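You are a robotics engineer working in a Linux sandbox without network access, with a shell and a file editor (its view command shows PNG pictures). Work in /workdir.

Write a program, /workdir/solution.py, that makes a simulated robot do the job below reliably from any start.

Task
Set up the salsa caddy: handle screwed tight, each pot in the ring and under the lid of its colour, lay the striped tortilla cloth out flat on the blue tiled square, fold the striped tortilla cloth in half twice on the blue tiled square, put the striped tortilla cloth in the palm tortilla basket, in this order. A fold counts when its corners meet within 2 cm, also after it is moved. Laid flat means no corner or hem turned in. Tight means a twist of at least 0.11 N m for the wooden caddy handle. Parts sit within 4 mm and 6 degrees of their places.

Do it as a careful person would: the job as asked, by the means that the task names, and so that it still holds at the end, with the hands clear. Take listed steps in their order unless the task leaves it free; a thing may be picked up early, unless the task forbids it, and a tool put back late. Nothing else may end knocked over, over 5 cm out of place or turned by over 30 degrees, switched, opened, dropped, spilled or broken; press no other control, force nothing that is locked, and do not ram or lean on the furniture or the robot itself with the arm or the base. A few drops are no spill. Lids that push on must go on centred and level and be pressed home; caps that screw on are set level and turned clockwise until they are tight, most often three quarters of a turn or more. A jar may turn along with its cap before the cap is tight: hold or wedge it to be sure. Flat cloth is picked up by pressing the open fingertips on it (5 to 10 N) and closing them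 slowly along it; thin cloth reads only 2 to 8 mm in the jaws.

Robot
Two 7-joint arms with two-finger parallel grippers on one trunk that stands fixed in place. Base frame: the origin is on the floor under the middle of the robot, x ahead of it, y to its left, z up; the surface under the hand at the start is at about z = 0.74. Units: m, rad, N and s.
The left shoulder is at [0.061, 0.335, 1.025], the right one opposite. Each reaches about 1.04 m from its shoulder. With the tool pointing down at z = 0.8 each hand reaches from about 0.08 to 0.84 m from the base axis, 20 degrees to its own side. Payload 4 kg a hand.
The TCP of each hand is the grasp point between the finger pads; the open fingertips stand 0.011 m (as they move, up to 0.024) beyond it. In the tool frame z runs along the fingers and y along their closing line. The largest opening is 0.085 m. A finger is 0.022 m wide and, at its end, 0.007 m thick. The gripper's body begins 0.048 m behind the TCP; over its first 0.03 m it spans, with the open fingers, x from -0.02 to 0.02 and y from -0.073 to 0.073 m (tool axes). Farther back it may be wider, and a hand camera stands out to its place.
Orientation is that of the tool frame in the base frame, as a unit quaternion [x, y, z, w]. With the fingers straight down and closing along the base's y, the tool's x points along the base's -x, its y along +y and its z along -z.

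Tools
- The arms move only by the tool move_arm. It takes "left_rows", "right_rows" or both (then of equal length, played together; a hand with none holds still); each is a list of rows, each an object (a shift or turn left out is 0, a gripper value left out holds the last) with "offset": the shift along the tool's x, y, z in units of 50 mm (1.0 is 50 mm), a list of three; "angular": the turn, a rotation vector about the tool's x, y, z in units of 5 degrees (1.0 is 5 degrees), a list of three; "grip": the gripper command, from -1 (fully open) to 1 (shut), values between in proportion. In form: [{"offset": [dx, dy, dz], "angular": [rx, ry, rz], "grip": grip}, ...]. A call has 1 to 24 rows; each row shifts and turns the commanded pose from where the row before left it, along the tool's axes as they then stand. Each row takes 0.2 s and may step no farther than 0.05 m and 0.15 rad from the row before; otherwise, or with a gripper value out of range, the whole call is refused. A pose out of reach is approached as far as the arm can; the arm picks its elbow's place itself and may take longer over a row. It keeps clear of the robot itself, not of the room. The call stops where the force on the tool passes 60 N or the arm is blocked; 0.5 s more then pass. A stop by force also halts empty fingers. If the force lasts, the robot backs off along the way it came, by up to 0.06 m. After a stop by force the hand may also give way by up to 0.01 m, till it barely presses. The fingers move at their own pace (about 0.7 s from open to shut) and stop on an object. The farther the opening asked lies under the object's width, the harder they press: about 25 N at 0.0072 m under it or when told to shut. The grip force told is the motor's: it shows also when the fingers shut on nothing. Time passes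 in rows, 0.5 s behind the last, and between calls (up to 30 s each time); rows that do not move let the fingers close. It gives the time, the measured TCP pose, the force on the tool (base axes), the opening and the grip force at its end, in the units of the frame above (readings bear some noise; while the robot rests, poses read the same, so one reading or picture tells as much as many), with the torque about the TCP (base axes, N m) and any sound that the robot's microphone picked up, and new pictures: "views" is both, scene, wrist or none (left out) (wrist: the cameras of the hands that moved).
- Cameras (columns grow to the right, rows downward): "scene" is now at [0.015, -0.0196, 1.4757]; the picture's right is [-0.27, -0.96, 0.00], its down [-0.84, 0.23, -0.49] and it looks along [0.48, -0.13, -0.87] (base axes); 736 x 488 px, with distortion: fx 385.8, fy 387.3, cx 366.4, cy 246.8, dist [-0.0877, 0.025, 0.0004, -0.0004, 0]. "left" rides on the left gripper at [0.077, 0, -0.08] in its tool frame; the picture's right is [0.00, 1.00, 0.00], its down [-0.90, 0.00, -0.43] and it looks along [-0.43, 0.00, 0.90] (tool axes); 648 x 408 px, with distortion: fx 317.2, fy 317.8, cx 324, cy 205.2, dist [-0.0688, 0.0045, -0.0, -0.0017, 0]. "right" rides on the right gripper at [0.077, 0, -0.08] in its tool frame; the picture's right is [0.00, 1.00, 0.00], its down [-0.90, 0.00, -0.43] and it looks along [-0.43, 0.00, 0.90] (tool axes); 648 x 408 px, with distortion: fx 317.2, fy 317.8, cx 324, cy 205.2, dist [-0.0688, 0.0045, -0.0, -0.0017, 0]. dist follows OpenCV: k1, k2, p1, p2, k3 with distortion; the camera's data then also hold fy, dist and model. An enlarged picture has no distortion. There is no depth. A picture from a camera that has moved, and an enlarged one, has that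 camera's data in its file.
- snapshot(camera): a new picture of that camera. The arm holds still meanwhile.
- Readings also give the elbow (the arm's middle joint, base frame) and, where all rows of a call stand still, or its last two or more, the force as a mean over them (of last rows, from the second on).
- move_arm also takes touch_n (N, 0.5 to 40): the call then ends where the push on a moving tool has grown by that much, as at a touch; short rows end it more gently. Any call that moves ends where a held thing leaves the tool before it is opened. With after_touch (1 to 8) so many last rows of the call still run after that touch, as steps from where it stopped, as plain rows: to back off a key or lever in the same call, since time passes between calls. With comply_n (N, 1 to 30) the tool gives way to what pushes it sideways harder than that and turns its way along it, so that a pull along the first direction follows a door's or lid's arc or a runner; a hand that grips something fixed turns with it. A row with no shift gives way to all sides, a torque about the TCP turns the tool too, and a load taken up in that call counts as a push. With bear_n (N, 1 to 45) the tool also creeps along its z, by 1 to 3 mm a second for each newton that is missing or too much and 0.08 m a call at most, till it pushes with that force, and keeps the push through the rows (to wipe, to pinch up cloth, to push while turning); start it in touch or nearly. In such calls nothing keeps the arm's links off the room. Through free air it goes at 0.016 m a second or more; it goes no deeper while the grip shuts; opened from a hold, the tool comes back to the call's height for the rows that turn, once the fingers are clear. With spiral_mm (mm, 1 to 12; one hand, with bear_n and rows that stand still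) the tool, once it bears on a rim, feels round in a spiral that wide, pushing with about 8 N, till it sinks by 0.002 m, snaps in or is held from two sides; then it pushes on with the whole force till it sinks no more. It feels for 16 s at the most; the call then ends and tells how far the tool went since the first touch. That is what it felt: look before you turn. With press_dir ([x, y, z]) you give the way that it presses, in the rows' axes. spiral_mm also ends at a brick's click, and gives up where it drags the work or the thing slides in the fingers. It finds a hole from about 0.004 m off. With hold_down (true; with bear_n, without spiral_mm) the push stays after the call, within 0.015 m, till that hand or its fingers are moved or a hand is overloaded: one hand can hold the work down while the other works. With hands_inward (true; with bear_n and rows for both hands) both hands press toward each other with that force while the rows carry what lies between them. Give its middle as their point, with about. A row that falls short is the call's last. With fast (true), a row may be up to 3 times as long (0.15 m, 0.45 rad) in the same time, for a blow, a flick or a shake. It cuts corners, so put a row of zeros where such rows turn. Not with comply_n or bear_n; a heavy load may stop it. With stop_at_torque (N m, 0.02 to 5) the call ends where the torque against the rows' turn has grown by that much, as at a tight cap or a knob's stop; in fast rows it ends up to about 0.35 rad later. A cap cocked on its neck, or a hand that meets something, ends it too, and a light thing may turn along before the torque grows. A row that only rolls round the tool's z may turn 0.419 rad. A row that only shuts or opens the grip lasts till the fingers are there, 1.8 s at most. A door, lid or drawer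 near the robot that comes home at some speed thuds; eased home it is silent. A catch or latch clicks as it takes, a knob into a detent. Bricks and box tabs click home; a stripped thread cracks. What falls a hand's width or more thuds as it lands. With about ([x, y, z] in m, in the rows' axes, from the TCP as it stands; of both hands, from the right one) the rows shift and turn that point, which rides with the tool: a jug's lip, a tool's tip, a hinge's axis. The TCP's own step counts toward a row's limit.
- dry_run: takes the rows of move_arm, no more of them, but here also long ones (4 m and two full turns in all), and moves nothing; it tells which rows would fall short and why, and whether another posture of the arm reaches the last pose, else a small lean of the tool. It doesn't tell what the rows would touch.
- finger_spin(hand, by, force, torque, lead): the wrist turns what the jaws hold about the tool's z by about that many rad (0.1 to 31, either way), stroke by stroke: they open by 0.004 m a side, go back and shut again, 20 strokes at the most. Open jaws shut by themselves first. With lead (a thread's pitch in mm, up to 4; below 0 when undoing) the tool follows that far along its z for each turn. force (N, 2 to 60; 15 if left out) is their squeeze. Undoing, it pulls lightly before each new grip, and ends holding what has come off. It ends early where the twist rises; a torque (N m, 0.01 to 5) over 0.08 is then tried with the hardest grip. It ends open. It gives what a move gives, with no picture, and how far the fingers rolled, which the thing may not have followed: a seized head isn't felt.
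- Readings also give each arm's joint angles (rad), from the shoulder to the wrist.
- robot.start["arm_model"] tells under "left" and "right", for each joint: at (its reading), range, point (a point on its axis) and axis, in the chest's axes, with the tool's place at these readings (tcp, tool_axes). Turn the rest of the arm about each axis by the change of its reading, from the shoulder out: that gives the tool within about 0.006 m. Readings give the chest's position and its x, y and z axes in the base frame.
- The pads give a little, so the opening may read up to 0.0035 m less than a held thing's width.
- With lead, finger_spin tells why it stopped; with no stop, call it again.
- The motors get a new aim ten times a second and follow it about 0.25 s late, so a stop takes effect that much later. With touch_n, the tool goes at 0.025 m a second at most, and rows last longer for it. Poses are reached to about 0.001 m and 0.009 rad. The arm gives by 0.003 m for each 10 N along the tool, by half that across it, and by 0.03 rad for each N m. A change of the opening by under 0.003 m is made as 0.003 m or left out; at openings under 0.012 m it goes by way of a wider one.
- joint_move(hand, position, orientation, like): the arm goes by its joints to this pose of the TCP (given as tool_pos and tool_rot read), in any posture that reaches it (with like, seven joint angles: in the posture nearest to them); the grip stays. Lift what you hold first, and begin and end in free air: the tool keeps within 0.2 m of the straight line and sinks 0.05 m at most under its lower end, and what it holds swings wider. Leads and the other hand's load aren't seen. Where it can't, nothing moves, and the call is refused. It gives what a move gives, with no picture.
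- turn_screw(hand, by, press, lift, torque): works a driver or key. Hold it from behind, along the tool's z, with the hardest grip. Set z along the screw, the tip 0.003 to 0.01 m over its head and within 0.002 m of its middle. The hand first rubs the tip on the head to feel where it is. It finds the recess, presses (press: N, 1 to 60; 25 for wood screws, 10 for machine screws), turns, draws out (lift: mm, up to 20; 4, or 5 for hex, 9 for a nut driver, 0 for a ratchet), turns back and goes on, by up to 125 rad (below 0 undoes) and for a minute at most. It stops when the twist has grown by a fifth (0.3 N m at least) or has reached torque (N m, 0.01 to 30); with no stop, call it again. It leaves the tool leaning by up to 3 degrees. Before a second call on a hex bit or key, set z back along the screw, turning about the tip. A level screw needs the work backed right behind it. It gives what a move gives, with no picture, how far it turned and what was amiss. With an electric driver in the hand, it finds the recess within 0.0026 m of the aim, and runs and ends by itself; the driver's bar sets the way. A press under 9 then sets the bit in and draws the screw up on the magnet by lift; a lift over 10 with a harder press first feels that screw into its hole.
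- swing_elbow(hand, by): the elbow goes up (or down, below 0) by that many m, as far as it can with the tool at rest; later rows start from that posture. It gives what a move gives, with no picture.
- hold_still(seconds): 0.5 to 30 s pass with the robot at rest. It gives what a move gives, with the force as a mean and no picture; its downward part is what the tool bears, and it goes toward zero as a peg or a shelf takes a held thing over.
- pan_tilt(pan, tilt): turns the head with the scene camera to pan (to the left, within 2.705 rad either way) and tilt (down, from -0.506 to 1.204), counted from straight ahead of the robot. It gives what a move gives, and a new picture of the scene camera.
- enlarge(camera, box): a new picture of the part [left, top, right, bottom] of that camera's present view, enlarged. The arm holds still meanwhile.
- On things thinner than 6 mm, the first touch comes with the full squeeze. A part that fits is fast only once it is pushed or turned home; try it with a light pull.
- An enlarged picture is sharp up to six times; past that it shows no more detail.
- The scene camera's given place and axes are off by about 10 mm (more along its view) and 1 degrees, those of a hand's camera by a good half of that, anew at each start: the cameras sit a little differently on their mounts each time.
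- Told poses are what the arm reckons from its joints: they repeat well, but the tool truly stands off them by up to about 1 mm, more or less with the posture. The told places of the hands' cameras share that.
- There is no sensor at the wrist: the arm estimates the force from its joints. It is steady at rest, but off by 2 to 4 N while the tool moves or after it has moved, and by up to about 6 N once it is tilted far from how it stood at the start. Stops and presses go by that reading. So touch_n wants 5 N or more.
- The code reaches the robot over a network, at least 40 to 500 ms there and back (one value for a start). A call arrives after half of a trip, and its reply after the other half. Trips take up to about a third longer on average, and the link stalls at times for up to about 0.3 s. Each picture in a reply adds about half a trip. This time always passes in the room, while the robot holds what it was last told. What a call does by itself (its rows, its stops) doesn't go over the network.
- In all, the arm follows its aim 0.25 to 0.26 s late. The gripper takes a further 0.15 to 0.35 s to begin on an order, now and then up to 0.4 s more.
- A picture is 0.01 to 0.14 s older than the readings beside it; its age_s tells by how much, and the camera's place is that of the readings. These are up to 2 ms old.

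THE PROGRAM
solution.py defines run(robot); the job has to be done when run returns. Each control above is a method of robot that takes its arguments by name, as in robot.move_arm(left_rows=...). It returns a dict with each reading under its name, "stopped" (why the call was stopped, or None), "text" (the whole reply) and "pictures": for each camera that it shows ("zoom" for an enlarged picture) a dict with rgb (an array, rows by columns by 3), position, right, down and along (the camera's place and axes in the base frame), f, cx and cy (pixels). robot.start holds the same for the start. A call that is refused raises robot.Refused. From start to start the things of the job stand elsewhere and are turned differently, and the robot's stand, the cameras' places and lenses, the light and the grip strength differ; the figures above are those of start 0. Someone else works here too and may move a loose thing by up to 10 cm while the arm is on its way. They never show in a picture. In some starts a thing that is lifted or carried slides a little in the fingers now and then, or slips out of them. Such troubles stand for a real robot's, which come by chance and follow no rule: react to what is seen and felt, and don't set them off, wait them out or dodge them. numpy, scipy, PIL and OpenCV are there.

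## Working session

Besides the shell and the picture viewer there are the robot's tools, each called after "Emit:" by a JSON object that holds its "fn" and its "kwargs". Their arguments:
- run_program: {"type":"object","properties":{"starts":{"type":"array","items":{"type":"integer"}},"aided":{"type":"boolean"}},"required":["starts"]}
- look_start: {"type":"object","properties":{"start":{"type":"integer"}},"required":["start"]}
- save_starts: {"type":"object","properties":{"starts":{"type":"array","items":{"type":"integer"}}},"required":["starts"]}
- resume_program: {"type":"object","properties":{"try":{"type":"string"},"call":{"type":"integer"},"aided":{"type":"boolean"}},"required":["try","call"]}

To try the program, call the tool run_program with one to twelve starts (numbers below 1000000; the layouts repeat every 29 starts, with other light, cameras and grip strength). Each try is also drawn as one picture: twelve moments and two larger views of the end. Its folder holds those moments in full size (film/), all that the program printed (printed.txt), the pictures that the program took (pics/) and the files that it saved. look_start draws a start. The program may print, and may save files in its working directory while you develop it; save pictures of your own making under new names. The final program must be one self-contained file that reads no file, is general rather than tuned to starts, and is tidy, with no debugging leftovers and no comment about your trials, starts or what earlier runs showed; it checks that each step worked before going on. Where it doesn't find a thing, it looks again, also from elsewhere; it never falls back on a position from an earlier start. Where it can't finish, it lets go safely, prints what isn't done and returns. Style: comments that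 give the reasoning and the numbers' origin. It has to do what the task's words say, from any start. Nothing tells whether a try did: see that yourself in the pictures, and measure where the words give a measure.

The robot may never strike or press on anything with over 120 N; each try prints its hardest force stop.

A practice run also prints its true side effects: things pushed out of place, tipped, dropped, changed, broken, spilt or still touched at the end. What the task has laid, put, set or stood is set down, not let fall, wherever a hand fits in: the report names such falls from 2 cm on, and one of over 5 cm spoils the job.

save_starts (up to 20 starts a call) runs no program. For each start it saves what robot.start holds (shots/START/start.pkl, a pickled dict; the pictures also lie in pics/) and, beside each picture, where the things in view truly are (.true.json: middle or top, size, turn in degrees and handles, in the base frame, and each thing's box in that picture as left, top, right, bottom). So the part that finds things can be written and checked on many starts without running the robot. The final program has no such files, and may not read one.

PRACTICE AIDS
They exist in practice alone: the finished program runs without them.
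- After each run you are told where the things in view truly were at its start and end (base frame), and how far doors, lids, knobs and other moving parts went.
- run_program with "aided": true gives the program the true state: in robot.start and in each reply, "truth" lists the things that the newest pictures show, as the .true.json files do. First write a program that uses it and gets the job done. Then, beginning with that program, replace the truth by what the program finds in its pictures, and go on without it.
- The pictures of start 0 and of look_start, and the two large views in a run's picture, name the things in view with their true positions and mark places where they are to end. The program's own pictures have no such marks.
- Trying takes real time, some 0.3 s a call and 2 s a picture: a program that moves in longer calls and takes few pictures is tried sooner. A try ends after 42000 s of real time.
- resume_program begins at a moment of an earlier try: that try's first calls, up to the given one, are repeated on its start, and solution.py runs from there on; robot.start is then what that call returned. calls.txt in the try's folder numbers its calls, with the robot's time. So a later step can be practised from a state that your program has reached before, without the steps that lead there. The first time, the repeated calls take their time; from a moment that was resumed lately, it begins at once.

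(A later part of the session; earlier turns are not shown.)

Emit:
{"fn": "run_program", "kwargs": {"starts": [87,88,90,91,93,97,98,99,100,106,108,110], "aided": true}}

```text
start 87: the program ran to its end; ended at 1478 s after 590 calls; force stops 0; side effects: none; picture: runs/066_start87/film.png
truly, at the start (base frame, m): stone caddy base middle [0.563, -0.409, 0.756], turned 4.0 degrees; red salsa pot middle [0.414, -0.245, 0.761], turned 5.0 degrees; red pot lid middle [0.285, -0.439, 0.763], turned -90.0 degrees; green salsa pot middle [0.365, -0.439, 0.769], turned -90.0 degrees; green pot lid middle [0.275, -0.551, 0.763], turned -85.0 degrees; white cream pot middle [0.365, -0.517, 0.769], turned -90.0 degrees; white pot lid middle [0.285, -0.361, 0.763], turned -90.0 degrees; wooden caddy handle middle [0.355, -0.595, 0.81], turned -90.0 degrees; striped tortilla cloth middle [0.601, 0.256, 0.756], its own corners [[0.724, 0.293, 0.741], [0.649, 0.308, 0.747], [0.539, 0.191, 0.741], [0.668, 0.249, 0.782]], 25% lying open; blue tiled square top [0.415, -0.12, 0.74], turned 90.0 degrees; tortilla basket top [0.35, 0.185, 0.745], turned -90.0 degrees; palm tortilla basket middle [0.35, 0.185, 0.76], turned -90.0 degrees; purple prep board middle [0.325, -0.475, 0.744], turned -90.0 degrees; caddy leaflet middle [0.804, -0.155, 0.873], turned -94.0 degrees
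truly, at the end (base frame, m): stone caddy base middle [0.554, -0.429, 0.756], turned 4.0 degrees; red salsa pot middle [0.549, -0.364, 0.779], turned -11.0 degrees; red pot lid middle [0.55, -0.364, 0.809], turned -67.0 degrees; green salsa pot middle [0.501, -0.464, 0.779], turned -107.0 degrees; green pot lid middle [0.501, -0.463, 0.809], turned -61.0 degrees; white cream pot middle [0.612, -0.456, 0.779], turned -74.0 degrees; white pot lid middle [0.612, -0.455, 0.809], turned -93.0 degrees; wooden caddy handle middle [0.554, -0.429, 0.82], turned -52.0 degrees; striped tortilla cloth middle [0.418, -0.11, 0.746], its own corners [[0.352, -0.07, 0.741], [0.344, -0.056, 0.742], [0.346, -0.018, 0.741], [0.392, -0.021, 0.742]], 29% lying open; blue tiled square top [0.415, -0.12, 0.74], turned 90.0 degrees; tortilla basket top [0.35, 0.185, 0.745], turned -90.0 degrees; purple prep board middle [0.325, -0.475, 0.744], turned -90.0 degrees; palm tortilla basket middle [0.35, 0.185, 0.76], turned -90.0 degrees

start 88: the program ran to its end; ended at 1579 s after 587 calls; force stops 0; side effects: none; picture: runs/066_start88/film.png
truly, at the start (base frame, m): stone caddy base middle [0.604, -0.281, 0.756], turned -3.0 degrees; red salsa pot middle [0.434, -0.077, 0.761], turned 110.0 degrees; red pot lid middle [0.338, -0.29, 0.763], turned -90.0 degrees; green salsa pot middle [0.418, -0.29, 0.769], turned -90.0 degrees; green pot lid middle [0.336, -0.416, 0.763], turned -102.0 degrees; white cream pot middle [0.418, -0.368, 0.769], turned -90.0 degrees; white pot lid middle [0.335, -0.157, 0.759], turned 162.0 degrees; wooden caddy handle middle [0.408, -0.446, 0.81], turned -90.0 degrees; striped tortilla cloth middle [0.663, 0.351, 0.757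], its own corners [[0.782, 0.315, 0.76], [0.719, 0.388, 0.741], [0.617, 0.327, 0.741], [0.693, 0.314, 0.763]], 20% lying open; blue tiled square top [0.465, 0.03, 0.74], turned 90.0 degrees; tortilla basket top [0.4, 0.335, 0.745], turned -90.0 degrees; purple prep board middle [0.378, -0.326, 0.744], turned -90.0 degrees; palm tortilla basket middle [0.4, 0.335, 0.76], turned -90.0 degrees
truly, at the end (base frame, m): stone caddy base middle [0.604, -0.281, 0.756], turned -3.0 degrees; red salsa pot middle [0.607, -0.217, 0.779], turned 89.0 degrees; red pot lid middle [0.608, -0.219, 0.809], turned -57.0 degrees; green salsa pot middle [0.547, -0.31, 0.779], turned -123.0 degrees; green pot lid middle [0.549, -0.309, 0.809], turned -111.0 degrees; white cream pot middle [0.657, -0.316, 0.779], turned -70.0 degrees; white pot lid middle [0.657, -0.315, 0.809], turned 132.0 degrees; wooden caddy handle middle [0.604, -0.281, 0.82], turned -61.0 degrees; striped tortilla cloth middle [0.482, 0.021, 0.744], its own corners [[0.587, 0.143, 0.741], [0.34, 0.141, 0.741], [0.375, -0.067, 0.741], [0.582, -0.07, 0.755]], 82% lying open; blue tiled square top [0.465, 0.03, 0.74], turned 90.0 degrees; tortilla basket top [0.4, 0.335, 0.745], turned -90.0 degrees; caddy leaflet middle [0.835, 0.077, 0.873], turned -107.0 degrees; palm tortilla basket middle [0.4, 0.335, 0.76], turned -90.0 degrees; purple prep board middle [0.378, -0.326, 0.744], turned -90.0 degrees

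start 90: the program ran to its end; ended at 1299 s after 552 calls; force stops 0; side effects: none; picture: runs/066_start90/film.png
truly, at the start (base frame, m): stone caddy base middle [0.649, -0.348, 0.756], turned 90.0 degrees; red salsa pot middle [0.471, -0.078, 0.761], turned 161.0 degrees; red pot lid middle [0.385, -0.339, 0.763], turned -90.0 degrees; green salsa pot middle [0.465, -0.339, 0.769], turned -90.0 degrees; green pot lid middle [0.359, -0.446, 0.763], turned 170.0 degrees; white cream pot middle [0.465, -0.417, 0.769], turned -90.0 degrees; white pot lid middle [0.385, -0.261, 0.763], turned -90.0 degrees; wooden caddy handle middle [0.455, -0.495, 0.81], turned -90.0 degrees; striped tortilla cloth middle [0.701, 0.341, 0.756], its own corners [[0.821, 0.386, 0.741], [0.744, 0.399, 0.747], [0.66, 0.312, 0.741], [0.761, 0.293, 0.741]], 24% lying open; blue tiled square top [0.515, -0.02, 0.74], turned 90.0 degrees; tortilla basket top [0.445, 0.29, 0.745], turned -88.0 degrees; palm tortilla basket middle [0.445, 0.29, 0.76], turned -88.0 degrees; purple prep board middle [0.425, -0.375, 0.744], turned -90.0 degrees
truly, at the end (base frame, m): stone caddy base middle [0.649, -0.349, 0.756], turned 90.0 degrees; red salsa pot middle [0.585, -0.349, 0.779], turned 99.0 degrees; red pot lid middle [0.585, -0.35, 0.809], turned -119.0 degrees; green salsa pot middle [0.681, -0.404, 0.779], turned -98.0 degrees; green pot lid middle [0.681, -0.405, 0.809], turned -178.0 degrees; white cream pot middle [0.682, -0.293, 0.779], turned -74.0 degrees; white pot lid middle [0.682, -0.294, 0.809], turned -99.0 degrees; wooden caddy handle middle [0.649, -0.349, 0.82], turned -69.0 degrees; striped tortilla cloth middle [0.454, 0.269, 0.748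], its own corners [[0.387, 0.334, 0.746], [0.381, 0.335, 0.747], [0.38, 0.339, 0.751], [0.38, 0.336, 0.752]], 27% lying open; blue tiled square top [0.515, -0.02, 0.74], turned 90.0 degrees; tortilla basket top [0.445, 0.29, 0.745], turned -88.0 degrees; purple prep board middle [0.425, -0.375, 0.744], turned -90.0 degrees; palm tortilla basket middle [0.445, 0.29, 0.76], turned -88.0 degrees

start 91: the program ran to its end; ended at 1463 s after 610 calls; force stops 0; side effects: none; picture: runs/066_start91/film.png
truly, at the start (base frame, m): stone caddy base middle [0.673, -0.262, 0.756], turned -93.0 degrees; red salsa pot middle [0.548, -0.076, 0.761], turned -137.0 degrees; red pot lid middle [0.435, -0.289, 0.763], turned -90.0 degrees; green salsa pot middle [0.515, -0.289, 0.769], turned -90.0 degrees; green pot lid middle [0.428, -0.444, 0.763], turned -164.0 degrees; white cream pot middle [0.515, -0.367, 0.769], turned -90.0 degrees; white pot lid middle [0.435, -0.211, 0.763], turned -90.0 degrees; wooden caddy handle middle [0.505, -0.445, 0.81], turned -90.0 degrees; striped tortilla cloth middle [0.747, 0.412, 0.755], its own corners [[0.855, 0.372, 0.742], [0.818, 0.455, 0.744], [0.673, 0.36, 0.741], [0.771, 0.385, 0.757]], 23% lying open; blue tiled square top [0.565, 0.03, 0.74], turned 90.0 degrees; tortilla basket top [0.481, 0.359, 0.745], turned -85.0 degrees; purple prep board middle [0.475, -0.325, 0.744], turned -90.0 degrees; palm tortilla basket middle [0.481, 0.359, 0.76], turned -85.0 degrees
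truly, at the end (base frame, m): stone caddy base middle [0.664, -0.283, 0.756], turned -93.0 degrees; red salsa pot middle [0.727, -0.285, 0.779], turned -162.0 degrees; red pot lid middle [0.727, -0.285, 0.809], turned -53.0 degrees; green salsa pot middle [0.635, -0.226, 0.779], turned -18.0 degrees; green pot lid middle [0.636, -0.227, 0.809], turned -139.0 degrees; white cream pot middle [0.629, -0.336, 0.779], turned -88.0 degrees; white pot lid middle [0.629, -0.336, 0.809], turned -111.0 degrees; wooden caddy handle middle [0.664, -0.283, 0.82], turned -69.0 degrees; striped tortilla cloth middle [0.483, 0.35, 0.754], its own corners [[0.384, 0.366, 0.746], [0.42, 0.425, 0.746], [0.414, 0.424, 0.747], [0.393, 0.356, 0.767]], 28% lying open; blue tiled square top [0.565, 0.03, 0.74], turned 90.0 degrees; tortilla basket top [0.481, 0.359, 0.745], turned -85.0 degrees; palm tortilla basket middle [0.481, 0.359, 0.76], turned -85.0 degrees; purple prep board middle [0.475, -0.325, 0.744], turned -90.0 degrees

start 93: the program ran to its end; ended at 1612 s after 609 calls; force stops 0; side effects: none; picture: runs/066_start93/film.png
truly, at the start (base frame, m): stone caddy base middle [0.603, -0.3, 0.756], turned -169.0 degrees; red salsa pot middle [0.396, -0.087, 0.761], turned 53.0 degrees; red pot lid middle [0.329, -0.331, 0.763], turned -89.0 degrees; green salsa pot middle [0.41, -0.37, 0.769], turned 140.0 degrees; green pot lid middle [0.308, -0.41, 0.763], turned 105.0 degrees; white cream pot middle [0.292, -0.492, 0.769], turned 97.0 degrees; white pot lid middle [0.328, -0.253, 0.763], turned -89.0 degrees; wooden caddy handle middle [0.4, -0.486, 0.81], turned -89.0 degrees; striped tortilla cloth middle [0.677, 0.38, 0.754],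 its own corners [[0.802, 0.398, 0.741], [0.739, 0.427, 0.741], [0.614, 0.321, 0.741], [0.711, 0.312, 0.74]], 26% lying open; blue tiled square top [0.465, -0.02, 0.74], turned 90.0 degrees; tortilla basket top [0.398, 0.31, 0.745], turned -89.0 degrees; palm tortilla basket middle [0.398, 0.31, 0.76], turned -89.0 degrees; purple prep board middle [0.369, -0.366, 0.744], turned -89.0 degrees
truly, at the end (base frame, m): stone caddy base middle [0.602, -0.322, 0.756], turned -169.0 degrees; red salsa pot middle [0.616, -0.385, 0.779], turned 10.0 degrees; red pot lid middle [0.615, -0.384, 0.809], turned -93.0 degrees; green salsa pot middle [0.65, -0.28, 0.779], turned 153.0 degrees; green pot lid middle [0.651, -0.278, 0.809], turned 126.0 degrees; white cream pot middle [0.541, -0.302, 0.779], turned 164.0 degrees; white pot lid middle [0.541, -0.302, 0.809], turned -73.0 degrees; wooden caddy handle middle [0.602, -0.322, 0.82], turned -58.0 degrees; striped tortilla cloth middle [0.467, -0.005, 0.745], its own corners [[0.393, 0.063, 0.745], [0.394, 0.061, 0.741], [0.409, 0.074, 0.741], [0.443, 0.061, 0.741]], 26% lying open; blue tiled square top [0.465, -0.02, 0.74], turned 90.0 degrees; tortilla basket top [0.398, 0.31, 0.745], turned -89.0 degrees; palm tortilla basket middle [0.398, 0.31, 0.76], turned -89.0 degrees; purple prep board middle [0.369, -0.366, 0.744], turned -89.0 degrees; caddy leaflet middle [0.869, -0.139, 0.873], turned -98.0 degrees

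start 97: the program ran to its end; ended at 1231 s after 478 calls; force stops 0; side effects: none; picture: runs/066_start97/film.png
truly, at the start (base frame, m): stone caddy base middle [0.56, -0.316, 0.756], turned 8.0 degrees; red salsa pot middle [0.432, -0.148, 0.761], turned 47.0 degrees; red pot lid middle [0.29, -0.412, 0.763], turned -86.0 degrees; green salsa pot middle [0.37, -0.406, 0.769], turned -86.0 degrees; green pot lid middle [0.271, -0.554, 0.763], turned -158.0 degrees; white cream pot middle [0.39, -0.488, 0.769], turned -41.0 degrees; white pot lid middle [0.279, -0.292, 0.762], turned -8.0 degrees; wooden caddy handle middle [0.371, -0.562, 0.81], turned -86.0 degrees; striped tortilla cloth middle [0.598, 0.279, 0.758], its own corners [[0.713, 0.284, 0.743], [0.653, 0.317, 0.745], [0.547, 0.268, 0.741], [0.651, 0.256, 0.765]], 20% lying open; blue tiled square top [0.415, -0.07, 0.74], turned 90.0 degrees; tortilla basket top [0.351, 0.239, 0.745], turned -91.0 degrees; palm tortilla basket middle [0.351, 0.239, 0.76], turned -91.0 degrees; purple prep board middle [0.333, -0.445, 0.744], turned -86.0 degrees; caddy leaflet middle [0.815, -0.189, 0.873], turned -81.0 degrees
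truly, at the end (base frame, m): stone caddy base middle [0.56, -0.36, 0.756], turned 8.0 degrees; red salsa pot middle [0.55, -0.296, 0.779], turned 24.0 degrees; red pot lid middle [0.549, -0.296, 0.809], turned -67.0 degrees; green salsa pot middle [0.51, -0.399, 0.779], turned -110.0 degrees; green pot lid middle [0.511, -0.398, 0.809], turned -128.0 degrees; white cream pot middle [0.619, -0.383, 0.779], turned -21.0 degrees; white pot lid middle [0.618, -0.383, 0.809], turned -22.0 degrees; wooden caddy handle middle [0.56, -0.36, 0.82], turned -43.0 degrees; striped tortilla cloth middle [0.355, 0.244, 0.748], its own corners [[0.287, 0.318, 0.748], [0.291, 0.314, 0.761], [0.289, 0.317, 0.746], [0.289, 0.317, 0.747]], 26% lying open; blue tiled square top [0.415, -0.07, 0.74], turned 90.0 degrees; tortilla basket top [0.351, 0.239, 0.745], turned -91.0 degrees; purple prep board middle [0.333, -0.445, 0.744], turned -86.0 degrees; palm tortilla basket middle [0.351, 0.239, 0.76], turned -91.0 degrees

start 98: the program ran to its end; ended at 1341 s after 537 calls; force stops 0; side effects: none; picture: runs/066_start98/film.png
truly, at the start (base frame, m): stone caddy base middle [0.689, -0.319, 0.756], turned -80.0 degrees; red salsa pot middle [0.468, -0.051, 0.761], turned -46.0 degrees; red pot lid middle [0.52, -0.365, 0.763], turned -87.0 degrees; green salsa pot middle [0.515, -0.289, 0.769], turned -90.0 degrees; green pot lid middle [0.435, -0.367, 0.763], turned -90.0 degrees; white cream pot middle [0.442, -0.469, 0.769], turned -15.0 degrees; white pot lid middle [0.43, -0.187, 0.763], turned -113.0 degrees; wooden caddy handle middle [0.505, -0.445, 0.81], turned -90.0 degrees; striped tortilla cloth middle [0.776, 0.362, 0.756],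 its own corners [[0.89, 0.332, 0.741], [0.832, 0.399, 0.746], [0.713, 0.331, 0.741], [0.824, 0.343, 0.762]], 19% lying open; blue tiled square top [0.565, 0.03, 0.74], turned 90.0 degrees; tortilla basket top [0.5, 0.353, 0.745], turned -93.0 degrees; purple prep board middle [0.475, -0.325, 0.744], turned -90.0 degrees; palm tortilla basket middle [0.5, 0.353, 0.76], turned -93.0 degrees
truly, at the end (base frame, m): stone caddy base middle [0.689, -0.319, 0.756], turned -80.0 degrees; green salsa pot middle [0.649, -0.269, 0.779], turned -92.0 degrees; green pot lid middle [0.651, -0.27, 0.809], turned -80.0 degrees; white cream pot middle [0.667, -0.379, 0.779], turned -1.0 degrees; white pot lid middle [0.668, -0.379, 0.809], turned -139.0 degrees; striped tortilla cloth middle [0.562, 0.034, 0.742], its own corners [[0.411, -0.112, 0.741], [0.451, 0.152, 0.741], [0.712, 0.179, 0.741], [0.703, -0.116, 0.741]], 97% lying open; blue tiled square top [0.565, 0.03, 0.74], turned 90.0 degrees; tortilla basket top [0.5, 0.353, 0.745], turned -93.0 degrees; palm tortilla basket middle [0.5, 0.353, 0.76], turned -93.0 degrees; purple prep board middle [0.475, -0.325, 0.744], turned -90.0 degrees

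start 99: the program ran to its end; ended at 1144 s after 479 calls; force stops 0; side effects: none; picture: runs/066_start99/film.png
truly, at the start (base frame, m): stone caddy base middle [0.548, -0.47, 0.756], turned 72.0 degrees; red salsa pot middle [0.334, -0.142, 0.761], turned 92.0 degrees; red pot lid middle [0.285, -0.389, 0.763], turned -90.0 degrees; green salsa pot middle [0.365, -0.389, 0.769], turned -90.0 degrees; green pot lid middle [0.257, -0.489, 0.763], turned -46.0 degrees; white cream pot middle [0.365, -0.467, 0.769], turned -90.0 degrees; white pot lid middle [0.28, -0.262, 0.76], turned -2.0 degrees; wooden caddy handle middle [0.355, -0.545, 0.81], turned -90.0 degrees; striped tortilla cloth middle [0.595, 0.273, 0.756], its own corners [[0.703, 0.233, 0.747], [0.659, 0.313, 0.748], [0.555, 0.239, 0.744], [0.645, 0.254, 0.761]], 19% lying open; blue tiled square top [0.415, -0.07, 0.74], turned 90.0 degrees; tortilla basket top [0.325, 0.258, 0.745], turned -89.0 degrees; purple prep board middle [0.325, -0.425, 0.744], turned -90.0 degrees; caddy leaflet middle [0.797, -0.071, 0.873], turned -105.0 degrees; palm tortilla basket middle [0.325, 0.258, 0.76], turned -89.0 degrees
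truly, at the end (base frame, m): stone caddy base middle [0.548, -0.47, 0.756], turned 72.0 degrees; red salsa pot middle [0.488, -0.45, 0.779], turned 70.0 degrees; red pot lid middle [0.488, -0.449, 0.809], turned -74.0 degrees; green salsa pot middle [0.562, -0.532, 0.779], turned -105.0 degrees; green pot lid middle [0.561, -0.53, 0.809], turned -29.0 degrees; white cream pot middle [0.595, -0.426, 0.779], turned -75.0 degrees; white pot lid middle [0.595, -0.425, 0.809], turned -24.0 degrees; wooden caddy handle middle [0.548, -0.47, 0.82], turned -66.0 degrees; striped tortilla cloth middle [0.328, 0.259, 0.748], its own corners [[0.258, 0.326, 0.746], [0.257, 0.328, 0.747], [0.254, 0.329, 0.748], [0.255, 0.325, 0.749]], 26% lying open; blue tiled square top [0.415, -0.07, 0.74], turned 90.0 degrees; tortilla basket top [0.325, 0.258, 0.745], turned -89.0 degrees; purple prep board middle [0.325, -0.425, 0.744], turned -90.0 degrees; palm tortilla basket middle [0.325, 0.258, 0.76], turned -89.0 degrees

start 100: the program ran to its end; ended at 1004 s after 409 calls; force stops 0; side effects: none; picture: runs/066_start100/film.png
truly, at the start (base frame, m): stone caddy base middle [0.552, -0.335, 0.756], turned 93.0 degrees; red salsa pot middle [0.315, -0.146, 0.761], turned -94.0 degrees; red pot lid middle [0.278, -0.393, 0.763], turned -89.0 degrees; green salsa pot middle [0.358, -0.392, 0.769], turned -89.0 degrees; green pot lid middle [0.263, -0.589, 0.761], turned 177.0 degrees; white cream pot middle [0.265, -0.473, 0.769], turned -112.0 degrees; white pot lid middle [0.278, -0.315, 0.763], turned -89.0 degrees; wooden caddy handle middle [0.35, -0.548, 0.81], turned -89.0 degrees; striped tortilla cloth middle [0.598, 0.305, 0.76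], its own corners [[0.708, 0.247, 0.769], [0.66, 0.329, 0.746], [0.545, 0.282, 0.741], [0.641, 0.29, 0.76]], 18% lying open; blue tiled square top [0.415, -0.07, 0.74], turned 90.0 degrees; tortilla basket top [0.328, 0.265, 0.745], turned -93.0 degrees; palm tortilla basket middle [0.328, 0.265, 0.76], turned -93.0 degrees; purple prep board middle [0.319, -0.429, 0.744], turned -89.0 degrees
truly, at the end (base frame, m): stone caddy base middle [0.533, -0.375, 0.756], turned 92.0 degrees; red salsa pot middle [0.469, -0.377, 0.779], turned -164.0 degrees; red pot lid middle [0.469, -0.377, 0.809], turned -109.0 degrees; green salsa pot middle [0.567, -0.43, 0.779], turned -92.0 degrees; green pot lid middle [0.567, -0.429, 0.809], turned -143.0 degrees; white cream pot middle [0.563, -0.318, 0.779], turned -78.0 degrees; white pot lid middle [0.562, -0.32, 0.809], turned -92.0 degrees; wooden caddy handle middle [0.533, -0.375, 0.82], turned -49.0 degrees; striped tortilla cloth middle [0.331, 0.265, 0.748], its own corners [[0.267, 0.34, 0.746], [0.263, 0.338, 0.746], [0.261, 0.336, 0.747], [0.261, 0.335, 0.749]], 26% lying open; blue tiled square top [0.415, -0.07, 0.74], turned 90.0 degrees; tortilla basket top [0.328, 0.265, 0.745], turned -93.0 degrees; purple prep board middle [0.319, -0.429, 0.744], turned -89.0 degrees; palm tortilla basket middle [0.328, 0.265, 0.76], turned -93.0 degrees

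start 106: the program ran to its end; ended at 1500 s after 638 calls; force stops 0; side effects: none; picture: runs/066_start106/film.png
truly, at the start (base frame, m): stone caddy base middle [0.555, -0.258, 0.756], turned -85.0 degrees; red salsa pot middle [0.415, -0.031, 0.761], turned -25.0 degrees; red pot lid middle [0.285, -0.289, 0.763], turned -90.0 degrees; green salsa pot middle [0.386, -0.287, 0.769], turned 79.0 degrees; green pot lid middle [0.275, -0.47, 0.763], turned 68.0 degrees; white cream pot middle [0.264, -0.384, 0.769], turned -11.0 degrees; white pot lid middle [0.284, -0.044, 0.755], turned -174.0 degrees; wooden caddy handle middle [0.355, -0.445, 0.81], turned -90.0 degrees; striped tortilla cloth middle [0.593, 0.344, 0.756], its own corners [[0.712, 0.295, 0.764], [0.667, 0.384, 0.741], [0.553, 0.332, 0.741], [0.623, 0.312, 0.751]], 25% lying open; blue tiled square top [0.415, 0.03, 0.74], turned 90.0 degrees; tortilla basket top [0.341, 0.337, 0.745], turned -97.0 degrees; palm tortilla basket middle [0.341, 0.337, 0.76], turned -97.0 degrees; purple prep board middle [0.325, -0.325, 0.744], turned -90.0 degrees; caddy leaflet middle [0.812, 0.046, 0.873], turned -97.0 degrees
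truly, at the end (base frame, m): stone caddy base middle [0.539, -0.277, 0.756], turned -85.0 degrees; red salsa pot middle [0.603, -0.272, 0.779], turned -60.0 degrees; red pot lid middle [0.603, -0.272, 0.809], turned -95.0 degrees; green salsa pot middle [0.502, -0.225, 0.779], turned 72.0 degrees; green pot lid middle [0.501, -0.223, 0.809], turned 112.0 degrees; white cream pot middle [0.513, -0.335, 0.779], turned 5.0 degrees; white pot lid middle [0.513, -0.333, 0.809], turned 134.0 degrees; wooden caddy handle middle [0.539, -0.277, 0.82], turned -53.0 degrees; striped tortilla cloth middle [0.403, 0.031, 0.742], its own corners [[0.545, 0.18, 0.741], [0.545, -0.115, 0.741], [0.267, -0.117, 0.75], [0.27, 0.157, 0.741]], 95% lying open; blue tiled square top [0.415, 0.03, 0.74], turned 90.0 degrees; tortilla basket top [0.341, 0.337, 0.745], turned -97.0 degrees; palm tortilla basket middle [0.341, 0.337, 0.76], turned -97.0 degrees; caddy leaflet middle [0.812, 0.046, 0.873], turned -97.0 degrees

start 108: the program ran to its end; ended at 1536 s after 548 calls; force stops 0; side effects: none; picture: runs/066_start108/film.png
truly, at the start (base frame, m): stone caddy base middle [0.564, -0.454, 0.756], turned 2.0 degrees; red salsa pot middle [0.319, -0.177, 0.761], turned -162.0 degrees; red pot lid middle [0.285, -0.439, 0.763], turned -90.0 degrees; green salsa pot middle [0.365, -0.439, 0.769], turned -90.0 degrees; green pot lid middle [0.256, -0.567, 0.763], turned 28.0 degrees; white cream pot middle [0.365, -0.517, 0.769], turned -90.0 degrees; white pot lid middle [0.285, -0.361, 0.763], turned -90.0 degrees; wooden caddy handle middle [0.355, -0.595, 0.81], turned -90.0 degrees; striped tortilla cloth middle [0.653, 0.305, 0.756], its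 own corners [[0.745, 0.247, 0.745], [0.708, 0.325, 0.741], [0.647, 0.306, 0.772], [0.704, 0.282, 0.762]], 20% lying open; blue tiled square top [0.415, -0.12, 0.74], turned 90.0 degrees; tortilla basket top [0.334, 0.196, 0.745], turned -90.0 degrees; palm tortilla basket middle [0.334, 0.196, 0.76], turned -90.0 degrees; purple prep board middle [0.325, -0.475, 0.744], turned -90.0 degrees; caddy leaflet middle [0.806, -0.192, 0.873], turned -85.0 degrees; red peg middle [0.31, -1.115, 0.748], turned -6.0 degrees
truly, at the end (base frame, m): stone caddy base middle [0.564, -0.454, 0.756], turned 2.0 degrees; red salsa pot middle [0.562, -0.39, 0.779], turned 160.0 degrees; red pot lid middle [0.562, -0.389, 0.809], turned -69.0 degrees; white cream pot middle [0.621, -0.484, 0.779], turned -75.0 degrees; white pot lid middle [0.62, -0.484, 0.809], turned -99.0 degrees; wooden caddy handle middle [0.564, -0.454, 0.82], turned -55.0 degrees; striped tortilla cloth middle [0.412, -0.119, 0.741], its own corners [[0.265, -0.27, 0.741], [0.278, 0.013, 0.741], [0.558, 0.03, 0.741], [0.557, -0.267, 0.741]], 100% lying open; blue tiled square top [0.415, -0.12, 0.74], turned 90.0 degrees; tortilla basket top [0.334, 0.196, 0.745], turned -90.0 degrees; palm tortilla basket middle [0.334, 0.196, 0.76], turned -90.0 degrees; purple prep board middle [0.325, -0.475, 0.744], turned -90.0 degrees

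start 110: the program ran to its end; ended at 1502 s after 587 calls; force stops 0; side effects: none; picture: runs/066_start110/film.png
truly, at the start (base frame, m): stone caddy base middle [0.585, -0.27, 0.756], turned -90.0 degrees; red salsa pot middle [0.39, -0.034, 0.761], turned -132.0 degrees; red pot lid middle [0.335, -0.264, 0.763], turned -87.0 degrees; green salsa pot middle [0.44, -0.249, 0.769], turned -95.0 degrees; green pot lid middle [0.313, -0.463, 0.76], turned 16.0 degrees; white cream pot middle [0.397, -0.348, 0.769], turned 179.0 degrees; white pot lid middle [0.322, -0.161, 0.763], turned -110.0 degrees; wooden caddy handle middle [0.413, -0.415, 0.81], turned -87.0 degrees; striped tortilla cloth middle [0.644, 0.389, 0.757], its own corners [[0.764, 0.423, 0.741], [0.701, 0.443, 0.744], [0.588, 0.327, 0.741], [0.72, 0.376, 0.78]], 24% lying open; blue tiled square top [0.465, 0.03, 0.74], turned 90.0 degrees; tortilla basket top [0.385, 0.358, 0.745], turned -86.0 degrees; purple prep board middle [0.377, -0.297, 0.744], turned -87.0 degrees; palm tortilla basket middle [0.385, 0.358, 0.76], turned -86.0 degrees
truly, at the end (base frame, m): stone caddy base middle [0.585, -0.27, 0.756], turned -90.0 degrees; red salsa pot middle [0.649, -0.27, 0.779], turned -167.0 degrees; red pot lid middle [0.648, -0.27, 0.809], turned -94.0 degrees; green salsa pot middle [0.553, -0.214, 0.779], turned -112.0 degrees; green pot lid middle [0.553, -0.214, 0.809], turned 56.0 degrees; white cream pot middle [0.553, -0.325, 0.779], turned -177.0 degrees; white pot lid middle [0.553, -0.326, 0.809], turned -142.0 degrees; wooden caddy handle middle [0.585, -0.27, 0.82], turned -68.0 degrees; striped tortilla cloth middle [0.463, 0.036, 0.742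], its own corners [[0.613, -0.105, 0.741], [0.605, 0.179, 0.746], [0.312, 0.18, 0.741], [0.357, -0.079, 0.742]], 93% lying open; blue tiled square top [0.465, 0.03, 0.74], turned 90.0 degrees; tortilla basket top [0.385, 0.358, 0.745], turned -86.0 degrees; purple prep board middle [0.377, -0.297, 0.744], turned -87.0 degrees; caddy leaflet middle [0.836, 0.079, 0.873], turned -88.0 degrees
```

```bash
cd /workdir/dev && ls && ls ../runs | tail -20 && wc -l src/*.py
```

```text
build.py
c0.py
common.py
dbg.py
ed.py
folds.py
full.py
jl.py
kin.py
kinks.py
last.sh
lk.py
logs.py
looks.py
mock.py
montage.py
pa.py
pm.py
res.py
resumed.py
seq.py
sol.py
src
t.py
t1.py
t2.py
t_b.py
t_b2.py
t_base.py
t_base2.py
t_c0.py
t_c1.py
t_c2.py
t_c3.py
t_cal.py
t_cal2.py
t_cal3.py
t_col.py
t_hold.py
t_in.py
t_l2.py
t_lay.py
t_mock.py
t_prof.py
t_rim.py
t_rim2.py
t_room.py
t_slide.py
t_v.py
tv.py
var.py
vars.py
x1.py
x2.py
x3.py
xlib.py
y1.py
y2.py
y3.py
y4.py
y5.py
y6.py
y7.py
z1.py
z10.py
z11.py
z12.py
z13.py
z14.py
z15.py
z16.py
z17.py
z18.py
z2.py
z3.py
z4.py
z5.py
z6.py
z7.py
z8.py
z8r.py
z9.py
zz.py
058_start76
059_start76
060_start76
061_start76
062_start76
063_start76
064_start76
065_start76
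066_start100
066_start106
066_start108
066_start110
066_start87
066_start88
066_start90
066_start91
066_start93
066_start97
066_start98
066_start99
  150 src/00_head.py
  148 src/10_camera.py
  194 src/20_motion.py
  235 src/30_parts.py
  305 src/40_caddy.py
  214 src/50_sheet.py
  156 src/55_grip.py
  353 src/60_cloth.py
   53 src/90_main.py
 1808 total
```

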